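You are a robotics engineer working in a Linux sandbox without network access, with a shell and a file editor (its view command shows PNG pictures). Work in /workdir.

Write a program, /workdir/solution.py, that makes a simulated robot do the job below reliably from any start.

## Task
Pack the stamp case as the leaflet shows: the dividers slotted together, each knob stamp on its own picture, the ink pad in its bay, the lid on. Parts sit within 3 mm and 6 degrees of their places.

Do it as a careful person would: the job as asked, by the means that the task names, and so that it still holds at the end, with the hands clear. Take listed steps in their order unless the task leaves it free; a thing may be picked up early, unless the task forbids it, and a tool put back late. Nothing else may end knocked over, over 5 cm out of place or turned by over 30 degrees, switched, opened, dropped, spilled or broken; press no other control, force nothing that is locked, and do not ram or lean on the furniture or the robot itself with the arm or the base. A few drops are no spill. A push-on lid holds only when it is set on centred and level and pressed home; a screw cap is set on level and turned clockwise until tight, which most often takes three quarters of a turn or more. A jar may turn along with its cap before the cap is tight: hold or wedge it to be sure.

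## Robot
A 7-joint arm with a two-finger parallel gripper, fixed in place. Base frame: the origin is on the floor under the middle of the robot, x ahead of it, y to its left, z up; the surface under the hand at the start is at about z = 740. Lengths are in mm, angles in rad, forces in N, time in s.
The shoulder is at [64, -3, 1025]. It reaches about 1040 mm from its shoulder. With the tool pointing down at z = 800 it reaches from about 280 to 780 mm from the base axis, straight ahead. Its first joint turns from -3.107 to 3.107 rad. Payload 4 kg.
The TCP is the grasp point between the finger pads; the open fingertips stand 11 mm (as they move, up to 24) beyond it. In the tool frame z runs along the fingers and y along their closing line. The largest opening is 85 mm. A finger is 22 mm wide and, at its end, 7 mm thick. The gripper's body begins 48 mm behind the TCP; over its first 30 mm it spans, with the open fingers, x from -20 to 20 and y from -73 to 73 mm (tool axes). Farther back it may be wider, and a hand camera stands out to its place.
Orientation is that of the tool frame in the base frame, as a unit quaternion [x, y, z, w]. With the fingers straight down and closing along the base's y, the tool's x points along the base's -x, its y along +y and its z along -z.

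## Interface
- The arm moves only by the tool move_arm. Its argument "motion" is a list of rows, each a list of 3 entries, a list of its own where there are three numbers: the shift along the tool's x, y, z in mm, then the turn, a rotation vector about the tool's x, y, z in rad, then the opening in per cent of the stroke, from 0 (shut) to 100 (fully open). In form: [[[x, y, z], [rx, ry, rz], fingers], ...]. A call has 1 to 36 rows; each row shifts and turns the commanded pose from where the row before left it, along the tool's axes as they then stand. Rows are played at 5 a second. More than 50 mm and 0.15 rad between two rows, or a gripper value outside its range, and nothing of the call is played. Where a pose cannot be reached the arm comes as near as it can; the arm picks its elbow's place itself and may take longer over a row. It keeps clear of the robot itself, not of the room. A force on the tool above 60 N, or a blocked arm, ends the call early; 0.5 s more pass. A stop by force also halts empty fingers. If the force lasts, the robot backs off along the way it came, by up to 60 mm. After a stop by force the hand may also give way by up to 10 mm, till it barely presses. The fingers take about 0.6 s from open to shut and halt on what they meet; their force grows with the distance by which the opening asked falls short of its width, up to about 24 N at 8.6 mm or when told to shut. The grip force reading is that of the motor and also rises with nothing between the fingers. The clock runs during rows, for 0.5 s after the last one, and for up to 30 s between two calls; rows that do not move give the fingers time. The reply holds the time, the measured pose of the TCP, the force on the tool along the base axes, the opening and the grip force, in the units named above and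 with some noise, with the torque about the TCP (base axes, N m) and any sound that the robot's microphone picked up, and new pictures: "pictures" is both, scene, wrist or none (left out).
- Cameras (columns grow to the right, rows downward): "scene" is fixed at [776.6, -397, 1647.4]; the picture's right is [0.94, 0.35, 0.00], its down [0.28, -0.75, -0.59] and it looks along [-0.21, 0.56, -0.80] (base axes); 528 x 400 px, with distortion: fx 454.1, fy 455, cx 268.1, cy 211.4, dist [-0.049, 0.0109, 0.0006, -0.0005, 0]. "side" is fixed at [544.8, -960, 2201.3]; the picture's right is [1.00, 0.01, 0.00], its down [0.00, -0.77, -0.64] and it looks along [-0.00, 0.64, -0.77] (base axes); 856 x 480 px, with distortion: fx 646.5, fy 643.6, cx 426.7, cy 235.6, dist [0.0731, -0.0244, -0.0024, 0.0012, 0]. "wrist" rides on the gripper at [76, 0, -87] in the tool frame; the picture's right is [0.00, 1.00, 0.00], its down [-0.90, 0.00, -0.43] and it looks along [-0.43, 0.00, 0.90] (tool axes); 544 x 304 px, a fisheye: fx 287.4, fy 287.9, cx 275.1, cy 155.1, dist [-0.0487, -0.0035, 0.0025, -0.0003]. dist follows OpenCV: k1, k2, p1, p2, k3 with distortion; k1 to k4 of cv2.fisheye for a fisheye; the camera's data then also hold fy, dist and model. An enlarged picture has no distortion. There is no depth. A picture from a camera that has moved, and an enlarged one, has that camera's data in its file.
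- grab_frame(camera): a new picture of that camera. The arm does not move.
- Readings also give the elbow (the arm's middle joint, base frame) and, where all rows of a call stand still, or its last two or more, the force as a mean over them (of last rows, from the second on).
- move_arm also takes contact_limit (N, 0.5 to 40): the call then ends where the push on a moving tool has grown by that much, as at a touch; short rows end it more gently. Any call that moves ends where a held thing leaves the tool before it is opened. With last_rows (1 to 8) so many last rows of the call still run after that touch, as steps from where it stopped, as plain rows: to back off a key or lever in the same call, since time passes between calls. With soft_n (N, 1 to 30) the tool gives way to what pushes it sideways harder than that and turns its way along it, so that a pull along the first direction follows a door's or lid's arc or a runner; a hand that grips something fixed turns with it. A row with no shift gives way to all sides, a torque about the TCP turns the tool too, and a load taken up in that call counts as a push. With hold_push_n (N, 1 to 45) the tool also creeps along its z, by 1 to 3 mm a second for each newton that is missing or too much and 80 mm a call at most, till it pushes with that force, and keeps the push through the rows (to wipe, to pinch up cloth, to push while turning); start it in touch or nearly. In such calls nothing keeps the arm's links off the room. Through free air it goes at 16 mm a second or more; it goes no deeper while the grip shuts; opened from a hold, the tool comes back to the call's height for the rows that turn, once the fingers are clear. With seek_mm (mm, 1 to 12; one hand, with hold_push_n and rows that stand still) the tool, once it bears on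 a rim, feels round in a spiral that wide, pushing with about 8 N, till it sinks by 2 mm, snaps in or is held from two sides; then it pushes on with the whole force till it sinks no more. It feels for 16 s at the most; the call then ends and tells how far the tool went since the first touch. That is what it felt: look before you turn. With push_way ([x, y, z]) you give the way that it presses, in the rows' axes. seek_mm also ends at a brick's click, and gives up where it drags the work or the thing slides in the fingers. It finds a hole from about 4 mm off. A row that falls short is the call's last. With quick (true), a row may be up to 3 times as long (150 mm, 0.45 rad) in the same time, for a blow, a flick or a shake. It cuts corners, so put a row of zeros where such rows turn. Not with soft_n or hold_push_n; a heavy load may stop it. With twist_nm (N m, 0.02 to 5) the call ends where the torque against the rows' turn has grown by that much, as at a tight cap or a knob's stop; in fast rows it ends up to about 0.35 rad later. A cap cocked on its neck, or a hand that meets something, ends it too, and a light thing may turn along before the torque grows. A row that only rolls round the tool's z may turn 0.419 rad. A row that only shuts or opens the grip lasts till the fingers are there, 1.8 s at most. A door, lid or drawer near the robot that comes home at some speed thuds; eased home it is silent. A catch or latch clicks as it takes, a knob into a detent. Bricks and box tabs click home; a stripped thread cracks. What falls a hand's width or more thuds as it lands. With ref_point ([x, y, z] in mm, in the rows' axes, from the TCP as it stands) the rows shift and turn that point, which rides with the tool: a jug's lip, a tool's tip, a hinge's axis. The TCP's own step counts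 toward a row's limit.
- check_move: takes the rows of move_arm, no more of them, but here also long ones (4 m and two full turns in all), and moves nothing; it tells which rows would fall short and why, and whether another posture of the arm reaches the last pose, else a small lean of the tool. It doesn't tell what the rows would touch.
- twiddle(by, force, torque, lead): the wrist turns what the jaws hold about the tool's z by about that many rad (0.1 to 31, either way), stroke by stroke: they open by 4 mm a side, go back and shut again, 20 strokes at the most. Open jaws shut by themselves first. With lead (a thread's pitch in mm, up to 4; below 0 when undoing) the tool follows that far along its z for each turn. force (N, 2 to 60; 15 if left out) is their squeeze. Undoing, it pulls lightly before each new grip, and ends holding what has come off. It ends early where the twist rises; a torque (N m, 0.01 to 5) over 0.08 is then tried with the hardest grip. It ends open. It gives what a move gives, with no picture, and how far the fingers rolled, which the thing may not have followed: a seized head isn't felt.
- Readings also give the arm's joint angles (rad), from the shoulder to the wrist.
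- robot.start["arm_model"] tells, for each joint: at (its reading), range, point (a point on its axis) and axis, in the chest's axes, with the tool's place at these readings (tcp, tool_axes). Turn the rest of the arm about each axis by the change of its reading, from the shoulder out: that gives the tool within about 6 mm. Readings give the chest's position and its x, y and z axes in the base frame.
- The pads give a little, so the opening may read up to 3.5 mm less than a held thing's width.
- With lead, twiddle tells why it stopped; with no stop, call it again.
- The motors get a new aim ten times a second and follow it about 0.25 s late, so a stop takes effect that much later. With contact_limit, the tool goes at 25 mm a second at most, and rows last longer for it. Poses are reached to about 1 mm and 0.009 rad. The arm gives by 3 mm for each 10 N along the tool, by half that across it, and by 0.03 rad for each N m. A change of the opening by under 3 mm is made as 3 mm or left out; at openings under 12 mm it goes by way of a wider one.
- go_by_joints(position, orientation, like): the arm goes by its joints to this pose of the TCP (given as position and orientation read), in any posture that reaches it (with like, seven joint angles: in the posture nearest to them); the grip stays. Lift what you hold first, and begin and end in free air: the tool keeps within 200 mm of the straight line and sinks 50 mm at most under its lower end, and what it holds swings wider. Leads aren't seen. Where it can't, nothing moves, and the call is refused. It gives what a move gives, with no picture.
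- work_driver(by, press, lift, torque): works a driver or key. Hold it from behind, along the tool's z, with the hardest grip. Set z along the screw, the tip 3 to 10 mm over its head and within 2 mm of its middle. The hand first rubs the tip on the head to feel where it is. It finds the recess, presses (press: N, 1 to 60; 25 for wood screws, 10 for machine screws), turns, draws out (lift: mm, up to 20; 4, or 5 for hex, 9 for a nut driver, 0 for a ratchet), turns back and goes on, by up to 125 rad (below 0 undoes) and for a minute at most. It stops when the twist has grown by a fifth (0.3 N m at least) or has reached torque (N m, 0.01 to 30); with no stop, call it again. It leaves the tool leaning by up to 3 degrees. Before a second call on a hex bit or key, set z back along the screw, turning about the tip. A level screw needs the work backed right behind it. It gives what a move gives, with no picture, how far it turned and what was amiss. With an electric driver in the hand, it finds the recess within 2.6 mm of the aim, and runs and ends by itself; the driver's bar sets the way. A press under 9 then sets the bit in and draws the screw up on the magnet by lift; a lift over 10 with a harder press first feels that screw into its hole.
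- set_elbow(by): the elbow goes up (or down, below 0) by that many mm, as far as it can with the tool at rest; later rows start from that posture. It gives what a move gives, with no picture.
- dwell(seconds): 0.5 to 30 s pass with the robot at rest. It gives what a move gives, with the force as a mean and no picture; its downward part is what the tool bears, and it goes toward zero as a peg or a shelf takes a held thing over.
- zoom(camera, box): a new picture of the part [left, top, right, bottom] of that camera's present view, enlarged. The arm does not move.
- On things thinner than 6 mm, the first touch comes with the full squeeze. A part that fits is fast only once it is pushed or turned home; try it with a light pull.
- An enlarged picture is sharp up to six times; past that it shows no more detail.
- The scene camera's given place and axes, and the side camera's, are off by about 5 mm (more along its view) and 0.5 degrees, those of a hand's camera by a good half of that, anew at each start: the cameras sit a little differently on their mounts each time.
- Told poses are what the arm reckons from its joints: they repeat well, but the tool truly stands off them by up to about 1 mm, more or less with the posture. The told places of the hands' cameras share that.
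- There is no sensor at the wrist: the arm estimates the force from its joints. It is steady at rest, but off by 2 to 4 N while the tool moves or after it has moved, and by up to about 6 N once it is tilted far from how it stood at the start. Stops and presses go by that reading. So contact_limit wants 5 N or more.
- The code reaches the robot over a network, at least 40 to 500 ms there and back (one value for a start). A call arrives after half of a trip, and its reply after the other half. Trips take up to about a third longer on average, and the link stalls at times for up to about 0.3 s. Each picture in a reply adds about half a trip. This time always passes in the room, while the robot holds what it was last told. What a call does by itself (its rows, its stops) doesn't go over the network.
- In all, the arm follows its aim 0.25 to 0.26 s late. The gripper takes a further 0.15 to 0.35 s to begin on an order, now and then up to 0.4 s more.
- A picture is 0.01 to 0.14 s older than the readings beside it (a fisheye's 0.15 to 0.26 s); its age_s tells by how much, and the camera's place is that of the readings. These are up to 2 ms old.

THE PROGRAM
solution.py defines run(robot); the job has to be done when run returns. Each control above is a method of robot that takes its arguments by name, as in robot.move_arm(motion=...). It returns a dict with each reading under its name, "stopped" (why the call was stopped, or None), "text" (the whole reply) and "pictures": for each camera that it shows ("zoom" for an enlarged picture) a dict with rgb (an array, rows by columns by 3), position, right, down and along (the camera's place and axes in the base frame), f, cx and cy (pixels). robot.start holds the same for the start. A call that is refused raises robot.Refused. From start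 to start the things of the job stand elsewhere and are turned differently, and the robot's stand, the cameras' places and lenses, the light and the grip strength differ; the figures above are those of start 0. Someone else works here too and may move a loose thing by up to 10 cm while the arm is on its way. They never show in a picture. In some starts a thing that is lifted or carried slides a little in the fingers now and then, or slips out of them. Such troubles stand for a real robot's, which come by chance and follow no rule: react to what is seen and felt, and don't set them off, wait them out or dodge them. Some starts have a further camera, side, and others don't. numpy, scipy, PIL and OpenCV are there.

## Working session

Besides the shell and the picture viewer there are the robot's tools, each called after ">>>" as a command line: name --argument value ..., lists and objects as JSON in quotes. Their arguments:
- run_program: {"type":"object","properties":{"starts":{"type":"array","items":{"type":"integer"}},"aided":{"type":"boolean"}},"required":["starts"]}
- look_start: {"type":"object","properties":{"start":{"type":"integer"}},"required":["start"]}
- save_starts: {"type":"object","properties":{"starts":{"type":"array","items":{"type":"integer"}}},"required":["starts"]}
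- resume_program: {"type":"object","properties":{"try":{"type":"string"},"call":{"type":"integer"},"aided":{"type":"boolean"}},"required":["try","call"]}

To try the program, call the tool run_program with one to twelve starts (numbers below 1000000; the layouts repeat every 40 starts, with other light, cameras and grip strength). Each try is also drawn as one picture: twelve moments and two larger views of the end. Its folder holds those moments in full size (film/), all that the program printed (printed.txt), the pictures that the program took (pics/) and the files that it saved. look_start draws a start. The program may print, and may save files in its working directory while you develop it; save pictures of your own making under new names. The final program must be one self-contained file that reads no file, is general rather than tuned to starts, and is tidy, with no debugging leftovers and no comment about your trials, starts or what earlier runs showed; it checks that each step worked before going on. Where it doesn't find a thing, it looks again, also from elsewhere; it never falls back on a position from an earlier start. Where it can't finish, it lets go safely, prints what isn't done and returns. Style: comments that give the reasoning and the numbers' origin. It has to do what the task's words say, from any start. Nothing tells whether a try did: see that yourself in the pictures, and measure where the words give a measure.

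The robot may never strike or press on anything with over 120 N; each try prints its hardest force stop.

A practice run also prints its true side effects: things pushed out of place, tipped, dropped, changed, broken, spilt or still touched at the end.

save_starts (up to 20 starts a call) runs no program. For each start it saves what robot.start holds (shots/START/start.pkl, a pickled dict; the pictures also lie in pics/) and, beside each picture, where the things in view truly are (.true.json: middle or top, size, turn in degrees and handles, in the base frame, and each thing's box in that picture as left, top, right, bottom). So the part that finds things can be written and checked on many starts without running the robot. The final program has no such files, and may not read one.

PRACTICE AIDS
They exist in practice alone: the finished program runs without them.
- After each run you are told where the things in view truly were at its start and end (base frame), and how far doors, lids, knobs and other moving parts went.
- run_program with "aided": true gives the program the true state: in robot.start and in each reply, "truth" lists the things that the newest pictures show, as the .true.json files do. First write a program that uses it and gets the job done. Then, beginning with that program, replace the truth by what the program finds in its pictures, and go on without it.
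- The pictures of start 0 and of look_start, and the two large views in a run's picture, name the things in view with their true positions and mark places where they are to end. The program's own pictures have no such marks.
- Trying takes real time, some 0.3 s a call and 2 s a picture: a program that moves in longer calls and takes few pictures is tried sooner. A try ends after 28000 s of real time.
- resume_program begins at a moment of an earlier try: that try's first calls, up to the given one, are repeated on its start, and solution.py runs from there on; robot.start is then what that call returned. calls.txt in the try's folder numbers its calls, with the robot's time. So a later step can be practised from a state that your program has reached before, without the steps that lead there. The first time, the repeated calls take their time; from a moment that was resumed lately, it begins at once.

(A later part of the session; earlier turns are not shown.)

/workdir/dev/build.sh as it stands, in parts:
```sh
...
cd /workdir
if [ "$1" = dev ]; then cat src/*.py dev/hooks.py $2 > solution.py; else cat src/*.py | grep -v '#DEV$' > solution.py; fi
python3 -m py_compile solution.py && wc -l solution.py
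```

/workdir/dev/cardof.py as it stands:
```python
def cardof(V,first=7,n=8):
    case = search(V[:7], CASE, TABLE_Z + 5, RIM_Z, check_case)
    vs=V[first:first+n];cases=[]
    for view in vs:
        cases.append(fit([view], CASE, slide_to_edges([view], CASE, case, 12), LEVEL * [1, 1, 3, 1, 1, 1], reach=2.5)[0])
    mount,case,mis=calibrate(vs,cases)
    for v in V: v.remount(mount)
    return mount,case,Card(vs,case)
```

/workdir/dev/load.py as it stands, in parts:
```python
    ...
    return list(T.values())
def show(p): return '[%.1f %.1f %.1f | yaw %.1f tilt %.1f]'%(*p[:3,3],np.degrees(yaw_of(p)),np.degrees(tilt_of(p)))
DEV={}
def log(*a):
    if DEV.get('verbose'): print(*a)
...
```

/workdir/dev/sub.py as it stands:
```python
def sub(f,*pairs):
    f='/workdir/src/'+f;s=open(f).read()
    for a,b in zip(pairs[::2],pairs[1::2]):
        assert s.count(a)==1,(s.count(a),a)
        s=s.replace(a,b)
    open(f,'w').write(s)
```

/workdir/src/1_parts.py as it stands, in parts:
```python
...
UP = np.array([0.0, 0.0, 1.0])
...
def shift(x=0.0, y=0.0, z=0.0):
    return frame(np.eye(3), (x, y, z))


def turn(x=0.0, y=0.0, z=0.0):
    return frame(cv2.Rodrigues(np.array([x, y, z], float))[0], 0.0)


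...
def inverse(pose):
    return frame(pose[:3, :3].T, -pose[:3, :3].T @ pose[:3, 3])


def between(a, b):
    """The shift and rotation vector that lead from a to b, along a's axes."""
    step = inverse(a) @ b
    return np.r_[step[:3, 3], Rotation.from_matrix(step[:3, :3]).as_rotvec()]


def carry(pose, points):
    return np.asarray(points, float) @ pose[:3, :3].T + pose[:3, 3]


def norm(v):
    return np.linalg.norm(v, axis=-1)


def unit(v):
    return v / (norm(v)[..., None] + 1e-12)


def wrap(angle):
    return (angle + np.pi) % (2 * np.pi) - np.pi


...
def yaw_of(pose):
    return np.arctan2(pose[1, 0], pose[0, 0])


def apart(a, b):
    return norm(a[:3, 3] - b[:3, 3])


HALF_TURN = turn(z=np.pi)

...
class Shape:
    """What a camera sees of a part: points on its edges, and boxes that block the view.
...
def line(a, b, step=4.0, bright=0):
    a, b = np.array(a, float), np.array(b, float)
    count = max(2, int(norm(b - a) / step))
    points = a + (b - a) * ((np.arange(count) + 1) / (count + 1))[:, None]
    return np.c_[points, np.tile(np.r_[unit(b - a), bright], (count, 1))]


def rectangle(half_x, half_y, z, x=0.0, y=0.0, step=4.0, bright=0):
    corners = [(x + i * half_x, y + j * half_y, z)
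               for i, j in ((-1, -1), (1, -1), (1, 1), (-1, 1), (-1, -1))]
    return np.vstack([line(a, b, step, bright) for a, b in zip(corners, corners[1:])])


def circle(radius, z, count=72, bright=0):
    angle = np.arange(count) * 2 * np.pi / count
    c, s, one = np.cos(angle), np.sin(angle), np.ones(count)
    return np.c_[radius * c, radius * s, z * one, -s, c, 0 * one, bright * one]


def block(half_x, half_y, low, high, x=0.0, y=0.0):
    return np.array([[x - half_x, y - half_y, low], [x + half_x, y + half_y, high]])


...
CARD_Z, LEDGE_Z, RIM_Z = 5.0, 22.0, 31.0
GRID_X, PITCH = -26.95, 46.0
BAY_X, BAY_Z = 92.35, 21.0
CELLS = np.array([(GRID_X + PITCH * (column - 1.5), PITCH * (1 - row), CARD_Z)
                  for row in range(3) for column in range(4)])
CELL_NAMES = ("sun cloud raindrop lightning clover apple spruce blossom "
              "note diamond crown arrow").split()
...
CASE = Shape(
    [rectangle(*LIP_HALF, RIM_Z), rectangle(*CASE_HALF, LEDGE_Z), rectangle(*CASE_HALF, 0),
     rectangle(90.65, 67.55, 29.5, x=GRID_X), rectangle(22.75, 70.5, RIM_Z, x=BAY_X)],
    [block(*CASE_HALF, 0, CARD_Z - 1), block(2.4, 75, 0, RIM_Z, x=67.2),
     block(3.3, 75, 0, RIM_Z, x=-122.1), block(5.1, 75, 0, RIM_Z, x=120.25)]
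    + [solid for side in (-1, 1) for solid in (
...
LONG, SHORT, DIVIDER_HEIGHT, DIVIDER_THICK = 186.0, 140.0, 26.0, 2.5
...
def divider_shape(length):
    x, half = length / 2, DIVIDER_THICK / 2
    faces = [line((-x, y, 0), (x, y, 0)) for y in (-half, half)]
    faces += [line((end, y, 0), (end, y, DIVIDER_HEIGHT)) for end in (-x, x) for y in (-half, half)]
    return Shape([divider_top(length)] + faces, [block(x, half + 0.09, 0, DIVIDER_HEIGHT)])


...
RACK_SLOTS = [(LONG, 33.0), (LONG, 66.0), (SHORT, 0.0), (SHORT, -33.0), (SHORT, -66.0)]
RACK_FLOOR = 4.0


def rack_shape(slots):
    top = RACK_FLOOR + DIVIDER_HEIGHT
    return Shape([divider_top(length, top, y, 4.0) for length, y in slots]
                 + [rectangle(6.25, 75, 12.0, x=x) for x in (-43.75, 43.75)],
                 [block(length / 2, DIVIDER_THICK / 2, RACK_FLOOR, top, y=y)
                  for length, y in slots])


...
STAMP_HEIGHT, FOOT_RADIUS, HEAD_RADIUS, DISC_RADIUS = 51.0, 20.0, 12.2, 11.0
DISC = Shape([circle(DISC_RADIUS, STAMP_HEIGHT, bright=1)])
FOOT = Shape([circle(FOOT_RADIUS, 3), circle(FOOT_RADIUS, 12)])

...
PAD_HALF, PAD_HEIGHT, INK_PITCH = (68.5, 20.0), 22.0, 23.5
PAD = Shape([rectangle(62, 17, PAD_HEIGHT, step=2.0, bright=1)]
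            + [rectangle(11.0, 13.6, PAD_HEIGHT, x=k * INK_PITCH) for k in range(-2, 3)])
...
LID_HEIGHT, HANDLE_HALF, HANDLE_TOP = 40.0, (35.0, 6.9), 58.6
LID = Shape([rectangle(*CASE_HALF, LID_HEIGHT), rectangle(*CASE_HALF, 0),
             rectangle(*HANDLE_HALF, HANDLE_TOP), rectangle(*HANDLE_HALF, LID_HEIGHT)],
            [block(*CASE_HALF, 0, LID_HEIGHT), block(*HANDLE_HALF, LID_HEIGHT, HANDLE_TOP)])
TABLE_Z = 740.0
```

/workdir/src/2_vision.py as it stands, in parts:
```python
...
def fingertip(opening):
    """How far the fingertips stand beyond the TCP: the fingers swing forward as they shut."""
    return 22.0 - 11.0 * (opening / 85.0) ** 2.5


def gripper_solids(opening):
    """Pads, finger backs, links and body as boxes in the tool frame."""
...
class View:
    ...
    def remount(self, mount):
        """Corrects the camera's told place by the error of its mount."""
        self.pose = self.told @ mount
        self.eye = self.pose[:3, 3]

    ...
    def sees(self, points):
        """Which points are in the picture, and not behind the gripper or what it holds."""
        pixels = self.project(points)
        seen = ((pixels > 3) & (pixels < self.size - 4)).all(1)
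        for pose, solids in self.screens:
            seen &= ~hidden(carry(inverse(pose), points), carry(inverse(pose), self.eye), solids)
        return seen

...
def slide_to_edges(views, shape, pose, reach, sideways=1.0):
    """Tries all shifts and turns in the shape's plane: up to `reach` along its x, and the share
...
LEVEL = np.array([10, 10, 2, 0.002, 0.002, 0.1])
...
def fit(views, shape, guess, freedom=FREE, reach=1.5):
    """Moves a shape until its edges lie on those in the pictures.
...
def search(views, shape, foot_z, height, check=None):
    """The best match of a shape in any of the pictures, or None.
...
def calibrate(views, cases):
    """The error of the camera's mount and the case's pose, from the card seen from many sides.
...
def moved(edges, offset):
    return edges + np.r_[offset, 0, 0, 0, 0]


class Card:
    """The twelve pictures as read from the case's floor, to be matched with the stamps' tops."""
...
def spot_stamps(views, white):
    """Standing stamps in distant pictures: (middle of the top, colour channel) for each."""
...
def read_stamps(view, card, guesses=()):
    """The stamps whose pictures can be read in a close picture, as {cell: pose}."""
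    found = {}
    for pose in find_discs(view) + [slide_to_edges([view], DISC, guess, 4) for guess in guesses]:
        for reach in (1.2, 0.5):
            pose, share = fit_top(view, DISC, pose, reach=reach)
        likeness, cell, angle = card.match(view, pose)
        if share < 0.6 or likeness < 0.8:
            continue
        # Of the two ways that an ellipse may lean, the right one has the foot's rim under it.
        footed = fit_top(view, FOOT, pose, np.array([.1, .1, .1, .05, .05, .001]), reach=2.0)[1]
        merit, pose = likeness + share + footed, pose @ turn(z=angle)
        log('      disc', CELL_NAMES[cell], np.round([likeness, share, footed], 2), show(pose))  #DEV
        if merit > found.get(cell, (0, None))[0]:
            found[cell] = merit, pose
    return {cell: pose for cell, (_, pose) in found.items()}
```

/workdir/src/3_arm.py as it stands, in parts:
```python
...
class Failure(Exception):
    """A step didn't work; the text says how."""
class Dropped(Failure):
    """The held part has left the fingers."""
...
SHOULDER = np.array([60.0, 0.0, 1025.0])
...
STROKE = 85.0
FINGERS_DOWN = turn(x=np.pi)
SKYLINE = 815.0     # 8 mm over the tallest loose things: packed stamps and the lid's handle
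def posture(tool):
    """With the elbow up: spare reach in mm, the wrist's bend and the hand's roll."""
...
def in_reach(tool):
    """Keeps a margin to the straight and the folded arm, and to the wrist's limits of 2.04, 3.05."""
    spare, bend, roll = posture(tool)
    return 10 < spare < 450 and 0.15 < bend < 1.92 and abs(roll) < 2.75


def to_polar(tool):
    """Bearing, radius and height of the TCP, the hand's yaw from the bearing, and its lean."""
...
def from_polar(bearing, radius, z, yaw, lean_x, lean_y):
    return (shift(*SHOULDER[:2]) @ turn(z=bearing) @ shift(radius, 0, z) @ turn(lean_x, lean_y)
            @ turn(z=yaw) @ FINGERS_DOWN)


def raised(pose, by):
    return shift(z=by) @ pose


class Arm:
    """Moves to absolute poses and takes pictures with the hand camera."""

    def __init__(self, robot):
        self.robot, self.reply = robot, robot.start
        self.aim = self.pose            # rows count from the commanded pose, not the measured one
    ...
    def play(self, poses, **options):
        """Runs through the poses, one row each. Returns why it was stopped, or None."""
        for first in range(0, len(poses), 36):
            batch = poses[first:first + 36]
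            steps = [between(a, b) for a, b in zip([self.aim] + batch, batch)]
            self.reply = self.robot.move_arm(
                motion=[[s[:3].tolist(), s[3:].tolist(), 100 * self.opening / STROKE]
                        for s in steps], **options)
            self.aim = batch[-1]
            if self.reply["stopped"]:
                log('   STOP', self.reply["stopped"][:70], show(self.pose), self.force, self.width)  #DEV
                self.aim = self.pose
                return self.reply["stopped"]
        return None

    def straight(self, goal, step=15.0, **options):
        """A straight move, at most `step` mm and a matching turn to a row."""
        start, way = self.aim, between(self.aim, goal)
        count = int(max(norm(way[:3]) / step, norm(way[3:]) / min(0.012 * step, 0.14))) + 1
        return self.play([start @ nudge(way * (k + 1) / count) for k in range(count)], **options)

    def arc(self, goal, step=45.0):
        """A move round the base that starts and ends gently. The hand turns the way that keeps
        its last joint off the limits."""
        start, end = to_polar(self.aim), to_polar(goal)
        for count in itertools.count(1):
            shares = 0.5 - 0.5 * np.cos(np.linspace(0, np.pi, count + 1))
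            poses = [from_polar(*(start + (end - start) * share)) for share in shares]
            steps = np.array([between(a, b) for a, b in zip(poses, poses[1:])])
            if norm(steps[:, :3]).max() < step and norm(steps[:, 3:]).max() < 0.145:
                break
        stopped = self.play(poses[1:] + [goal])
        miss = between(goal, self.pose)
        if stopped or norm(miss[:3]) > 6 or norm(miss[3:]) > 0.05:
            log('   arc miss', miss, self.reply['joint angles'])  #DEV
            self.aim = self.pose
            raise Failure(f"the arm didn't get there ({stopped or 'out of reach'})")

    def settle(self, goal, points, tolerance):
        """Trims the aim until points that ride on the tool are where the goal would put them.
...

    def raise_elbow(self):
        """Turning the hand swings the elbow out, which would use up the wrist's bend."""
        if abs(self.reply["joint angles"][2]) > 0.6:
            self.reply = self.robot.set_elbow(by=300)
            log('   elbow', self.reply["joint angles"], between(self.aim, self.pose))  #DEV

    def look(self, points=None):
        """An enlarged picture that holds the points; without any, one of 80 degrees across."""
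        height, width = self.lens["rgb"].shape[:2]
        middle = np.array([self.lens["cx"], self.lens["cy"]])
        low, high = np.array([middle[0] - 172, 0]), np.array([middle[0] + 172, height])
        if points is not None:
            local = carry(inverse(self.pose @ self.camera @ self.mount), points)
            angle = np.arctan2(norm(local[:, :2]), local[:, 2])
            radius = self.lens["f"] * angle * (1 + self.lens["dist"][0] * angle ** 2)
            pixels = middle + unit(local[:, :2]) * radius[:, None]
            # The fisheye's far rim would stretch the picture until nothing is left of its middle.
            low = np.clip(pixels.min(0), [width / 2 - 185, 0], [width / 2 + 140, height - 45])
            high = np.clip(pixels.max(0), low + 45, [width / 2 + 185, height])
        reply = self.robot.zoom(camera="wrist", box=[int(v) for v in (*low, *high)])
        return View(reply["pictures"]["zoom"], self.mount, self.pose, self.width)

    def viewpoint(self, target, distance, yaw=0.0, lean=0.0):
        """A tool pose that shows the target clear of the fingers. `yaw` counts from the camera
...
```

View /workdir/v/a.jpg

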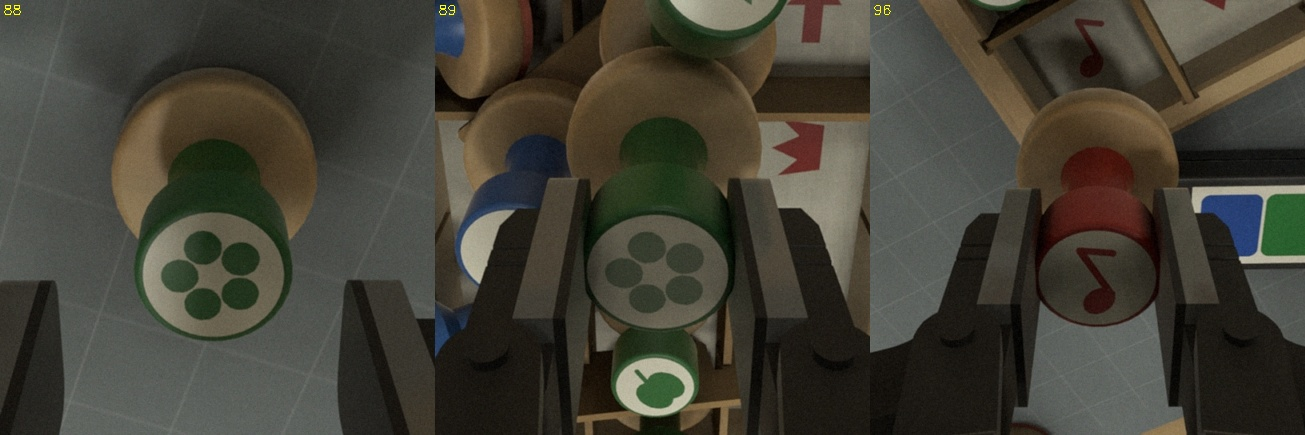

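```bash
cd /workdir && python3 - <<'E'
import sys,re;sys.path.insert(0,'dev')
from sub import sub
sub('1_parts.py','FOOT = Shape([circle(FOOT_RADIUS, 3), circle(FOOT_RADIUS, 12)])','FOOT = Shape([circle(FOOT_RADIUS, 4)])',
'''HALF_TURN = turn''','''def raised(pose, by):
    return shift(z=by) @ pose


def upright(pose):
    return shift(*pose[:3, 3]) @ turn(z=yaw_of(pose))


HALF_TURN = turn''',
'''RACK_FLOOR = 4.0
''','''RACK_FLOOR = 4.0
RACK_SOLIDS = [block(50, 75, 0, RACK_FLOOR)] + [block(6.25, 75, 0, 12, x=x) for x in (-43.75, 43.75)]
''')
sub('2_vision.py','''as {cell: pose}."""''','''as {cell: pose}.

    A stamp that is expected at a guess may be less clear than one that is read for the first time.
    """''','likeness < 0.8:','likeness < (0.6 if guesses else 0.8):')
sub('3_arm.py','''def raised(pose, by):
    return shift(z=by) @ pose


''','',
'''            self.aim = batch[-1]
            if self.reply["stopped"]:
''','''            self.aim, stopped = batch[-1], self.reply["stopped"]
            if stopped:
''','''                return self.reply["stopped"]
''','''                if "left the tool" in stopped:
                    raise Dropped("it slipped out of the fingers")
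                return stopped
''',
'''        stopped = self.play(poses[1:] + [goal])
        miss = between(goal, self.pose)
        if stopped or norm(miss[:3]) > 6 or norm(miss[3:]) > 0.05:
            log('   arc miss', miss, self.reply['joint angles'])  #DEV
            self.aim = self.pose
            raise Failure(f"the arm didn't get there ({stopped or 'out of reach'})")
''','''        if self.play(poses[1:] + [goal]):
            raise Failure("the arm was stopped on its way")
        # Turning the hand swings the elbow out, which would use up the wrist's bend in the end.
        if abs(self.reply["joint angles"][2]) > 0.7:
            self.reply = self.robot.set_elbow(by=300)
            self.play([goal])
        miss = between(goal, self.pose)
        if norm(miss[:3]) > 6 or norm(miss[3:]) > 0.05:
            log('   arc miss', miss, self.reply['joint angles'], posture(goal))  #DEV
            self.play([self.pose] if norm(miss[:3]) < 45 and norm(miss[3:]) < .14 else [])  #DEV
            raise Failure("the arm didn't reach the place")
''')
s=open('src/3_arm.py').read()
a=s.index('    def raise_elbow(');b=s.index('    def look(')
open('src/3_arm.py','w').write(s[:a]+s[b:])
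E
cat > src/4_kinds.py <<'E'
# ---------------------------------------------------------------------------- the parts

class Part:
    """A thing to pack. `pose` is where it was last seen; `homes` are its poses when packed, in
    the case's frame (two if it may go in either way round)."""

    distance = 260.0    # from where the camera sees all of it
    sides = 2           # from how many sides it is looked at
    play = 2.5          # how far from its home a corner may be seen, to be sure of the task's 3 mm
    aim = 0.8           # how closely it is lined up: about half of what its place takes in

    def __init__(self, name, shape, solids, homes):
        self.name, self.shape, self.solids, self.homes = name, shape, solids, homes
        self.pose = None
        self.origin = None      # where it stood before it was first lifted
        self.inspected = False
        self.packed = False

    def corners(self, pose, margin=0.0):
        """The corners of the box round it; the lower ones are at the even indices."""
        low, high = np.min(self.solids, (0, 1)), np.max(self.solids, (0, 1))
        wider = np.array([margin, margin, 0])
        return carry(pose, list(itertools.product(*zip(low - wider, high + wider))))

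    def is_at(self, place):
        off = between(place, self.pose)
        rise = (self.corners(self.pose) - self.corners(place))[:, 2]
        return norm(off[:2]) < self.play and abs(off[5]) < 0.07 and np.abs(rise).max() < self.play

    def pinches(self):
        """The ways to hold it: where the fingertips go, the tool's yaw, and the width there."""
        raise NotImplementedError

    def refit(self, views, guess):
        """Its pose in the pictures if that is within a few mm of the guess, else None."""
        pose, share = fit(views, self.shape, slide_to_edges(views, self.shape, guess, 6), reach=3)
        pose, share = fit(views, self.shape, pose)
        log('      refit', share, show(pose), six(guess, pose))  #DEV
        return pose if share > 0.55 else None


class Divider(Part):
    aim = 0.5

    def __init__(self, length, home):
        super().__init__("long divider" if length == LONG else "short divider",
                         divider_shape(length),
                         [block(length / 2, DIVIDER_THICK / 2, 0, DIVIDER_HEIGHT)],
                         [home, home @ HALF_TURN])
        self.length = length

    def pinches(self):
        # 70 mm from the end on the camera's side: that end stays in the picture, and the fingers
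        # are between two slots. Their tips stay 12 mm over the floor.
        return [((side * (self.length / 2 - 70), 0, 12), yaw, DIVIDER_THICK)
                for side, yaw in ((1, 0), (-1, np.pi))]

    def slide_to_ends(self, views, pose):
        """Slides it along its length to where the wood's warm colour ends. Its long edges say
        nothing about that, and its ends are too short to draw the edge fit from afar."""
        steps = np.arange(-12, 12, 0.2)
        merit = np.zeros(len(steps))
        for view, side in itertools.product(views, (-1, 1)):
            points = carry(pose, [(side * self.length / 2 + x, 0, DIVIDER_HEIGHT - 1) for x in steps])
            colours = np.log(view.colours(points) + 10)
            fall = -side * ndimage.gaussian_filter1d(colours[:, 0] - colours[:, 2], 3, order=1)
            merit += np.maximum(fall, 0) * view.sees(points)
        log('      ends', steps[merit.argmax()], merit.max() * 100)  #DEV
        return pose @ shift(x=steps[merit.argmax()]) if merit.max() > 0.02 else pose

    def refit(self, views, guess):
        held = apart(views[0].tool, guess) < 55
        pose = slide_to_edges(views, self.shape, guess, 1 if held else 5, lengthwise=0)
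        pose, _ = fit(views, self.shape, pose, np.array([0.01, 3, 0.5, 0.002, 0.002, 0.05]))
        if not self.packed:     # in the case, its ends are hidden in the grooves
            pose = self.slide_to_ends(views, pose)
        pose, share = fit(views, self.shape, pose, np.array([1, 3, 2, 0.01, 0.02, 0.05]), reach=1)
        log('      refit', share, show(pose), six(guess, pose))  #DEV
        return pose if share > 0.6 else None


class Stamp(Part):
    distance, sides = 170.0, 1
    # These pictures look the same in so many positions (the lightning very nearly).
    SYMMETRY = {"sun": 8, "blossom": 5, "diamond": 2, "lightning": 2}

    def __init__(self, cell, card):
        super().__init__(CELL_NAMES[cell] + " stamp", DISC,
                         [block(FOOT_RADIUS, FOOT_RADIUS, 0, 14),
                          block(HEAD_RADIUS, HEAD_RADIUS, 14, STAMP_HEIGHT)], [shift(*CELLS[cell])])
        self.cell, self.card = cell, card

    def pinches(self):
        # The tips end just under the head: over the dividers, and with the disc in plain view.
        return [((0, 0, 34), yaw, 2 * HEAD_RADIUS) for yaw in np.radians(np.arange(0, 360, 15))]

    def like(self, pose, other):
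        """Of the poses that look the same as this one, the one turned most like the other."""
        folds = self.SYMMETRY.get(CELL_NAMES[self.cell], 1)
        angle = yaw_of(inverse(pose) @ other)
        return pose @ turn(z=angle - wrap(folds * angle) / folds)

    def refit(self, views, guess):
        pose = read_stamps(views[-1], self.card, [guess]).get(self.cell)
        return None if pose is None else self.like(pose, guess)


class Pad(Part):
    def __init__(self):
        super().__init__("ink pad", PAD, [block(*PAD_HALF, 0, PAD_HEIGHT)],
                         [shift(BAY_X, 0, BAY_Z) @ turn(z=np.pi / 2)])

    def pinches(self):
        # Its upper 12 mm stand out of the bay.
        return [((0, 0, 12.5), yaw, 2 * PAD_HALF[1]) for yaw in (0, np.pi)]


class Lid(Part):
    distance, aim = 330.0, 0.6

    def __init__(self):
        super().__init__("lid", LID, LID.solids, [shift(z=LEDGE_Z), shift(z=LEDGE_Z) @ HALF_TURN])

    def pinches(self):
        # By the handle's sides, or by its ends if the hand has to lean that way to reach it.
        return [((0, 0, LID_HEIGHT + 3), k * np.pi / 2, 2 * HANDLE_HALF[1 - k % 2]) for k in range(4)]


E
git mv src/4_job.py src/5_job.py 2>/dev/null || mv src/4_job.py src/5_job.py
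cat > src/5_job.py <<'E'
# ---------------------------------------------------------------------------- the job

def around(point, radius):
    return point + circle(radius, 0, 12)[:, :3]


def hand_points(opening):
    """Points at most 5 mm apart on the edges of the gripper's boxes and of the camera's."""
    points = []
    for low, high in gripper_solids(opening) + [block(22, 25, -125, -72, x=78)]:
        corners = np.array(list(itertools.product(*zip(low, high))))
        points += [corners] + [line(a, b, 4.5)[:, :3] for a, b in itertools.combinations(corners, 2)
                               if np.sum(a != b) == 1]
    return np.vstack(points)


class Job:
    def __init__(self, robot):
        self.arm = Arm(robot)
        # The scene camera is aimed at the work, so the search starts from its line of sight.
        scene = robot.start["pictures"]["scene"]
        x, y, _ = (scene["position"] - SHOULDER
                   + scene["along"] * (TABLE_Z - scene["position"][2]) / scene["along"][2])
        self.bearing = np.arctan2(y, x)
        self.parts = []
        self.in_hand = None     # the held part's pose in the tool frame

    # ---- looking

    def survey(self, offset=0.0):
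        """Pictures of everything in reach: an outer arc, then back along an inner one."""
        bearings, views = self.bearing + offset + 0.27 * np.arange(-3, 4), []
        for radius, z, lean in ((590, 1060, 0.5), (470, 1000, 0.2)):
            if to_polar(self.arm.aim)[0] > bearings.mean():
                bearings = np.sort(bearings)[::-1]
            else:
                bearings = np.sort(bearings)
            for bearing in bearings:
                self.arm.arc(from_polar(bearing, radius, z, 0, 0, -lean))
                views.append(self.arm.look())
        return views

    def prepare(self):
        arm = self.arm
        survey = self.survey()
        case = search(survey[:7], CASE, TABLE_Z + 5, RIM_Z, check_case)
        views, cases = [], []
        for yaw, distance, lean in ((0, 330, 0.1), (-1.2, 230, 0), (-2.3, 260, 0), (-0.6, 200, 0), (0, 220, 0.35),
                                    (0.6, 200, 0), (1.3, 300, 0.3), (2.3, 230, 0)):
            arm.arc(arm.viewpoint(carry(case, (GRID_X, 0, CARD_Z)), distance, yaw, lean))
            view = arm.look(carry(case, rectangle(100, 75, 20, GRID_X)[:, :3]))
            seen, share = fit([view], CASE, slide_to_edges([view], CASE, case, 12), LEVEL * [1, 1, 3, 1, 1, 1], reach=2.5)
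            views.append(view)
            cases.append(seen)
        arm.mount, case, misfit = calibrate(views, cases)
        log('cal', six(np.eye(4), arm.mount), show(case), misfit, len(DEV['cal'][0]))  #DEV
        self.card, self.case = Card(views, case), upright(case)
        for view in survey:
            view.remount(arm.mount)
        z = self.case[2, 3]
        grid = shift(GRID_X, 0, CARD_Z)
        self.dividers = ([Divider(LONG, grid @ shift(y=y)) for y in (PITCH / 2, -PITCH / 2)]
                         + [Divider(SHORT, grid @ shift(x=x) @ turn(z=np.pi / 2)) for x in (-PITCH, 0, PITCH)])
        self.stamps = [Stamp(cell, self.card) for cell in range(len(CELLS))]
        self.pad, self.lid = Pad(), Lid()
        self.parts = self.dividers + self.stamps + [self.pad, self.lid]
        self.rack = search(survey[:7], rack_shape(RACK_SLOTS), z, 30)
        for divider, (_, y) in zip(self.dividers, RACK_SLOTS):
            divider.pose = self.rack @ shift(0, y, RACK_FLOOR)
        self.pad.pose = search(survey[7:], PAD, z, PAD_HEIGHT, check_pad)
        self.lid.pose = search(survey[:7], LID, z, LID_HEIGHT, check_lid)
        log('rack', show(self.rack), 'pad', show(self.pad.pose), 'lid', show(self.lid.pose), self.card.white)  #DEV
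        self.read_stamps([top for top, _ in spot_stamps(survey, self.card.white)])
        DEV['keep'] = dict(case=self.case, rack=self.rack, poses=[p.pose for p in self.parts])  #DEV

    def read_stamps(self, tops):
        """Visits stamps that were spotted from afar, the nearest first, to read their pictures."""
        arm = self.arm
        log('spotted', len(tops))  #DEV
        while tops:
            top = tops.pop(int(np.argmin(norm(np.array(tops) - arm.aim[:3, 3]))))
            for yaw in (0.0, 1.6):      # glare can white out a picture from one side
                arm.arc(arm.viewpoint(top, Stamp.distance, yaw))
                found = read_stamps(arm.look(around(top, 35)), self.card)
                for cell, pose in found.items():
                    stamp = self.stamps[cell]
                    stamp.pose, stamp.inspected = stamp.like(pose, self.case), True
                if found:
                    break
                log('   unread', top)  #DEV

    def refit_case(self, held=None):
        """Measures the case from where the hand is. The arm's own error is then the same for the
        case and for the part that is measured from there. False if the case has moved."""
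        packed = [part for part in self.parts if part.packed]
        shape = Shape([CASE.edges] + [self.card.outlines[s.cell] for s in self.stamps if not s.packed],
                      CASE.solids + [np.sort(carry(part.homes[0], solid), 0)
                                     for part in packed for solid in part.solids])
        view = self.arm.look(carry(self.case, rectangle(140, 90, RIM_Z)[:, :3]))
        if held:
            view.screens.append((view.tool @ self.in_hand, held.solids))
        case, share = fit([view], shape, slide_to_edges([view], shape, self.case, 3), LEVEL)
        log('      case', share, six(self.case, case))  #DEV
        if share > 0.55:
            self.case = upright(case)
        return share > 0.55

    def inspect(self, part, guess):
        """Looks closely, first along the part's length. Returns its pose, or None."""
        arm, views = self.arm, []
        points = part.corners(guess, 12)
        along = wrap(2 * (yaw_of(guess) - to_polar(upright(guess) @ FINGERS_DOWN)[0])) / 2
        if part.sides == 1:
            along = np.clip(to_polar(arm.aim)[3], -2, 2)
        for yaw in (along, along - np.copysign(np.pi / 2, along)):
            arm.arc(arm.viewpoint(points[1::2].mean(0), part.distance, yaw))
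            views.append(arm.look(points))
            pose = part.refit(views, guess) if len(views) >= part.sides else None
            if pose is not None:
                return pose
        return None

    def locate(self, part):
        pose = None if part.pose is None else self.inspect(part, part.pose)
        if pose is None:
            raise Failure("not seen")
        part.pose, part.inspected = pose, True

    def check(self, part):
        """Finds the part, and tells whether it is in its place."""
        self.locate(part)
        if part.packed and part is not self.lid and not self.refit_case():
            raise Failure("the case has moved")
        if part.packed: log('   OFF', part.name, min((six(self.case @ h, part.pose) for h in part.homes), key=lambda s: abs(s[5])))  #DEV
        part.packed = any(part.is_at(self.case @ home) for home in part.homes)
        return part.packed

    # ---- planning

    def clashes(self, part, tool, opening):
        """How many points of the hand would be inside other things or the table."""
        things = [(self.case, CASE.solids), (self.rack, RACK_SOLIDS)]
        things += [(other.pose, other.solids) for other in self.parts
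                   if other is not part and other.pose is not None]
        points = carry(tool, hand_points(opening))
        count = np.sum(points[:, 2] < TABLE_Z + 3)
        for pose, solids in things:
            local = carry(inverse(pose), points)
            count += sum(((local > low - 1) & (local < high + 1)).all(1).sum() for low, high in solids)
        return count

    def choose_grip(self, part, goals):
        """A grip (the tool in the part's frame), its width and one of the goals, such that the
        hand reaches both ends of the trip. It leans about its closing line only if it has to."""
        for lean in sorted(np.arange(-6, 17) * 0.05, key=abs):
            options = []
            for (point, yaw, width), goal in itertools.product(part.pinches(), goals):
                # Leaning lowers a corner of the 22 mm wide fingertips.
                grip = (shift(*point) @ shift(z=9 * abs(np.sin(lean))) @ turn(z=yaw) @ FINGERS_DOWN
                        @ turn(y=lean) @ shift(z=-fingertip(width)))
                ends = part.pose, goal
                if all(in_reach(raised(end @ grip, by))
                       for end in ends for by in (0, SKYLINE - end[2, 3])):
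                    rolls = np.array([posture(end @ grip)[2] for end in ends])
                    # At roll 0 the camera juts outward, toward the leaflet behind the work.
                    cost = 0.02 * (rolls ** 2).sum() + 0.3 * max(0, np.cos(rolls[0])) + width / 100
                    options.append((cost, grip, width, goal))
            for _, grip, width, goal in sorted(options, key=lambda option: option[0]):
                log('   grip', lean, width, [round(posture(end @ grip)[2], 1).item() for end in (part.pose, goal)], [self.clashes(part, part.pose @ grip, width + 14).item(), self.clashes(part, goal @ grip, width + 6).item()])  #DEV
                return grip, width, goal
        return None

    # ---- moving

    def pick(self, part, grip, width):
        arm = self.arm
        arm.opening = min(width + 14, STROKE)
        tool = part.pose @ grip
        arm.arc(raised(tool, SKYLINE + 25 - tool[2, 3]))
        # Someone may have moved it while the arm was on its way.
        pose = part.refit([arm.look(part.corners(part.pose, 10))], part.pose)
        if pose is None or apart(pose, part.pose) > 8:
            raise Failure("it is no longer where it was")
        part.pose, tool = pose, pose @ grip
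        if part.origin is None:
            part.origin = pose
        back = shift(*24 * unit(UP - tool[2, 1] * tool[:3, 1]))
        arm.straight(back @ tool)
        arm.settle(back @ tool, np.zeros((1, 3)), 0.9)
        if arm.straight(inverse(back) @ arm.aim, 5, contact_limit=8):
            raise Failure("the fingers met something")
        arm.grip(0)
        log('   gripped', arm.width, six(tool, arm.pose))  #DEV
        if not 0.7 * width < arm.width < width + 3:
            raise Failure("the fingers didn't close on it")
        self.in_hand, part.packed = inverse(arm.pose) @ pose, False
        arm.play([raised(arm.aim, share * (SKYLINE - pose[2, 3]))
                  for share in (0.05, 0.15, 0.3, 0.5, 0.75, 0.92, 1)])

    def look_in_hand(self, part):
        arm = self.arm
        if arm.width < 1.2:
            raise Dropped("it slipped out of the fingers")
        guess = arm.pose @ self.in_hand
        pose = part.refit([arm.look(part.corners(guess, 10))], guess)
        if pose is None:
            raise Failure("it can't be made out in the fingers")
        log('   in hand', part.name, arm.width, six(self.in_hand, inverse(arm.pose) @ pose))  #DEV
        self.in_hand = inverse(arm.pose) @ pose

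    def place(self, part, goal):
        arm = self.arm
        home = inverse(self.case) @ goal
        # 10 mm short of the place, a divider's end is seen against the plain card.
        arm.arc(raised(goal, SKYLINE - goal[2, 3]) @ inverse(self.in_hand) @ shift(x=-10), 30)
        self.look_in_hand(part)
        if part is not self.lid and not self.refit_case(part):
            raise Failure("the case has moved")
        goal = self.case @ home
        depth = (RIM_Z + 4) - home[2, 3]
        above = raised(goal, depth) @ inverse(self.in_hand)
        arm.straight(raised(above, arm.aim[2, 3] - above[2, 3]))
        if arm.straight(above, 5, contact_limit=8):
            raise Failure("something is in the way")
        arm.settle(above, part.corners(self.in_hand)[::2], part.aim)
        f0 = arm.force  #DEV
        arm.straight(raised(arm.aim, -depth - 0.7), 2.5, contact_limit=8)
        part.pose = arm.pose @ self.in_hand
        log('   down', six(goal, part.pose), arm.force - f0)  #DEV
        if part is self.lid:
            for _ in range(6):
                arm.straight(raised(arm.aim, -1.5), 1.5)
                log('   press', six(goal, arm.pose @ self.in_hand), arm.force - f0, arm.reply['wrist_torque'])  #DEV
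        elif part.pose[2, 3] > goal[2, 3] + 3:
            raise Failure("it didn't go in")
        part.pose, part.packed = goal, True
        self.release()

    def release(self):
        arm = self.arm
        arm.grip(arm.width + 7)
        self.in_hand = None
        arm.straight(raised(arm.aim, max(SKYLINE + 25 - arm.aim[2, 3], 0)))

    def pack(self, part):
        log(part.name)  #DEV
        if not part.inspected:
            self.locate(part)
        plan = self.choose_grip(part, [self.case @ home for home in part.homes])
        if plan is None:
            raise Failure("no grip")
        grip, width, goal = plan
        self.pick(part, grip, width)
        self.place(part, goal)
        if not self.check(part):
            raise Failure("not packed")


def run(robot):
    job = Job(robot)
    job.prepare()
    for part in job.parts:
        job.pack(part)
E
python3 - <<'E'
for f in ('dev/hooks.py','dev/load.py'):
    s=open('/workdir/'+f).read()
    s=s.replace("def show(p)","def six(a,b): return '['+' '.join('%.1f'%v for v in between(a,b)[:3])+' |'+''.join(' %.0f'%(v*1e3) for v in between(a,b)[3:])+']'\ndef show(p)")
    open('/workdir/'+f,'w').write(s)
E
sed -i 's/first=7/first=14/' dev/cardof.py
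cat > /tmp/exp.py <<'E'
def _run(robot):
    job=Job(robot);job.prepare();arm=job.arm;n=0
    for part in job.parts:
        try: job.pack(part)
        except Failure as f:
            log('FAIL',part.name,f);print('FAIL',part.name,str(f)[:70])
            job.release();arm.opening=85;p=arm.pose[:3,3]*[1,1,0]+[0,0,770];n+=1
            for yaw in (-2,0,2): arm.arc(arm.viewpoint(p,300,yaw));arm.look(around(p,160))
            if n>3: break
E
dev/build.sh dev /tmp/exp.py
```

```text
1308 solution.py
```

>>> run_program --starts '[0]'

```text
start 0: the program ran to its end; ended at 138 s after 74 calls; force stops 0; side effects: none; picture: runs/017_start0/film.png
truly, at the start (base frame, mm): stamp case middle [603.0, 277.0, 762.0], turned -45.0 degrees; long divider middle [726.0, -10.0, 764.0], turned -45.0 degrees; long divider middle [749.0, 14.0, 764.0], turned -45.0 degrees; short divider middle [656.0, -80.0, 764.0], turned -45.0 degrees; short divider middle [680.0, -57.0, 764.0], turned -45.0 degrees; short divider middle [703.0, -33.0, 764.0], turned -45.0 degrees; sun knob stamp middle [149.0, 426.0, 772.0], turned -39.0 degrees; cloud knob stamp middle [427.0, 461.0, 772.0], turned 41.0 degrees; raindrop knob stamp middle [271.0, 409.0, 772.0], turned -61.0 degrees; lightning knob stamp middle [350.0, 532.0, 772.0], turned -143.0 degrees; clover knob stamp middle [459.0, 544.0, 772.0], turned -48.0 degrees; apple knob stamp middle [416.0, 338.0, 772.0], turned 115.0 degrees; spruce knob stamp middle [322.0, 358.0, 772.0], turned -64.0 degrees; blossom knob stamp middle [318.0, 464.0, 772.0], turned 82.0 degrees; note knob stamp middle [194.0, 377.0, 772.0], turned 110.0 degrees; diamond knob stamp middle [527.0, 458.0, 772.0], turned -44.0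 degrees
truly, at the end (base frame, mm): stamp case middle [603.0, 277.0, 762.0], turned -45.0 degrees; long divider middle [726.0, -10.0, 764.0], turned -45.0 degrees; long divider middle [749.0, 14.0, 764.0], turned -45.0 degrees; short divider middle [656.0, -80.0, 764.0], turned -45.0 degrees; short divider middle [680.0, -57.0, 764.0], turned -45.0 degrees; short divider middle [703.0, -33.0, 764.0], turned -45.0 degrees; sun knob stamp middle [149.0, 426.0, 772.0], turned -39.0 degrees; cloud knob stamp middle [427.0, 461.0, 772.0], turned 41.0 degrees; raindrop knob stamp middle [271.0, 409.0, 772.0], turned -61.0 degrees; lightning knob stamp middle [350.0, 532.0, 772.0], turned -143.0 degrees; clover knob stamp middle [459.0, 544.0, 772.0], turned -48.0 degrees; apple knob stamp middle [416.0, 338.0, 772.0], turned 115.0 degrees; spruce knob stamp middle [322.0, 358.0, 772.0], turned -64.0 degrees; blossom knob stamp middle [318.0, 464.0, 772.0], turned 82.0 degrees; note knob stamp middle [194.0, 377.0, 772.0], turned 110.0 degrees; diamond knob stamp middle [527.0, 458.0, 772.0], turned -44.0 degrees
1255, in pack
    self.locate(part)
    ~~~~~~~~~~~^^^^^^
  File "solution.py", line 1131, in locate
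    pose = None if part.pose is None else self.inspect(part, part.pose)
                                          ~~~~~~~~~~~~^^^^^^^^^^^^^^^^^
  File "solution.py", line 1125, in inspect
    pose = part.refit(views, guess) if len(views) >= part.sides else None
           ~~~~~~~~~~^^^^^^^^^^^^^^
  File "solution.py", line 952, in refit
    pose = slide_to_edges(views, self.shape, guess, 1 if held else 5, lengthwise=0)
TypeError: slide_to_edges() got an unexpected keyword argument 'lengthwise'
```

```bash
cd /workdir; for d in runs/017*; do echo $d; grep 'OFF\|FAIL\|STOP\|SOUND\|in hand\|press\|ends\|spotted\|unread' $d/log.txt | cut -c1-130 ; tail -32 $d/log.txt | grep -v press | cut -c1-150; done
```

```text
runs/017_start0
c46 v21 spotted 12
c66 v31       disc lightning [0.8  0.62 0.51] [351.7 536.9 759.3 | yaw -145.2 tilt 2.2]
c68 v32       disc crown [0.97 1.   0.62] [409.1 609.1 750.1 | yaw -4.7 tilt 0.3]
c68 v32       disc crown [0.94 1.   0.11] [396.4 588.0 756.4 | yaw -6.8 tilt 29.2]
c68 v32       disc crown [0.87 0.75 0.26] [398.9 610.1 756.5 | yaw -2.0 tilt 12.8]
c68 v32       disc crown [0.9  0.76 0.15] [402.3 586.5 759.8 | yaw -3.3 tilt 29.2]
c70 v33       disc clover [0.93 1.   0.58] [459.9 543.8 749.5 | yaw -47.7 tilt 0.4]
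c70 v33       disc clover [0.9  1.   0.21] [444.8 524.7 755.7 | yaw -45.7 tilt 28.8]
c70 v33       disc clover [0.91 0.81 0.49] [457.8 548.8 753.7 | yaw -49.2 tilt 5.6]
c70 v33       disc clover [0.86 0.78 0.21] [449.0 521.4 760.9 | yaw -43.3 tilt 31.1]
c70 v33       disc clover [0.91 0.79 0.46] [458.0 549.0 753.9 | yaw -49.2 tilt 5.6]
c70 v33       disc clover [0.9  1.   0.21] [444.8 524.6 755.7 | yaw -46.2 tilt 28.8]
c70 v33 long divider
c74 v35 Traceback (most recent call last):
  File "solution.py", line 1297, in run
    try: _run(_Count(robot))
         ~~~~^^^^^^^^^^^^^^^
  File "solution.py", line 1303, in _run
    try: job.pack(part)
         ~~~~~~~~^^^^^^
  File "solution.py", line 1255, in pack
    self.locate(part)
    ~~~~~~~~~~~^^^^^^
  File "solution.py", line 1131, in locate
    pose = None if part.pose is None else self.inspect(part, part.pose)
                                          ~~~~~~~~~~~~^^^^^^^^^^^^^^^^^
  File "solution.py", line 1125, in inspect
    pose = part.refit(views, guess) if len(views) >= part.sides else None
           ~~~~~~~~~~^^^^^^^^^^^^^^
  File "solution.py", line 952, in refit
    pose = slide_to_edges(views, self.shape, guess, 1 if held else 5, lengthwise=0)
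TypeError: slide_to_edges() got an unexpected keyword argument 'lengthwise'
```

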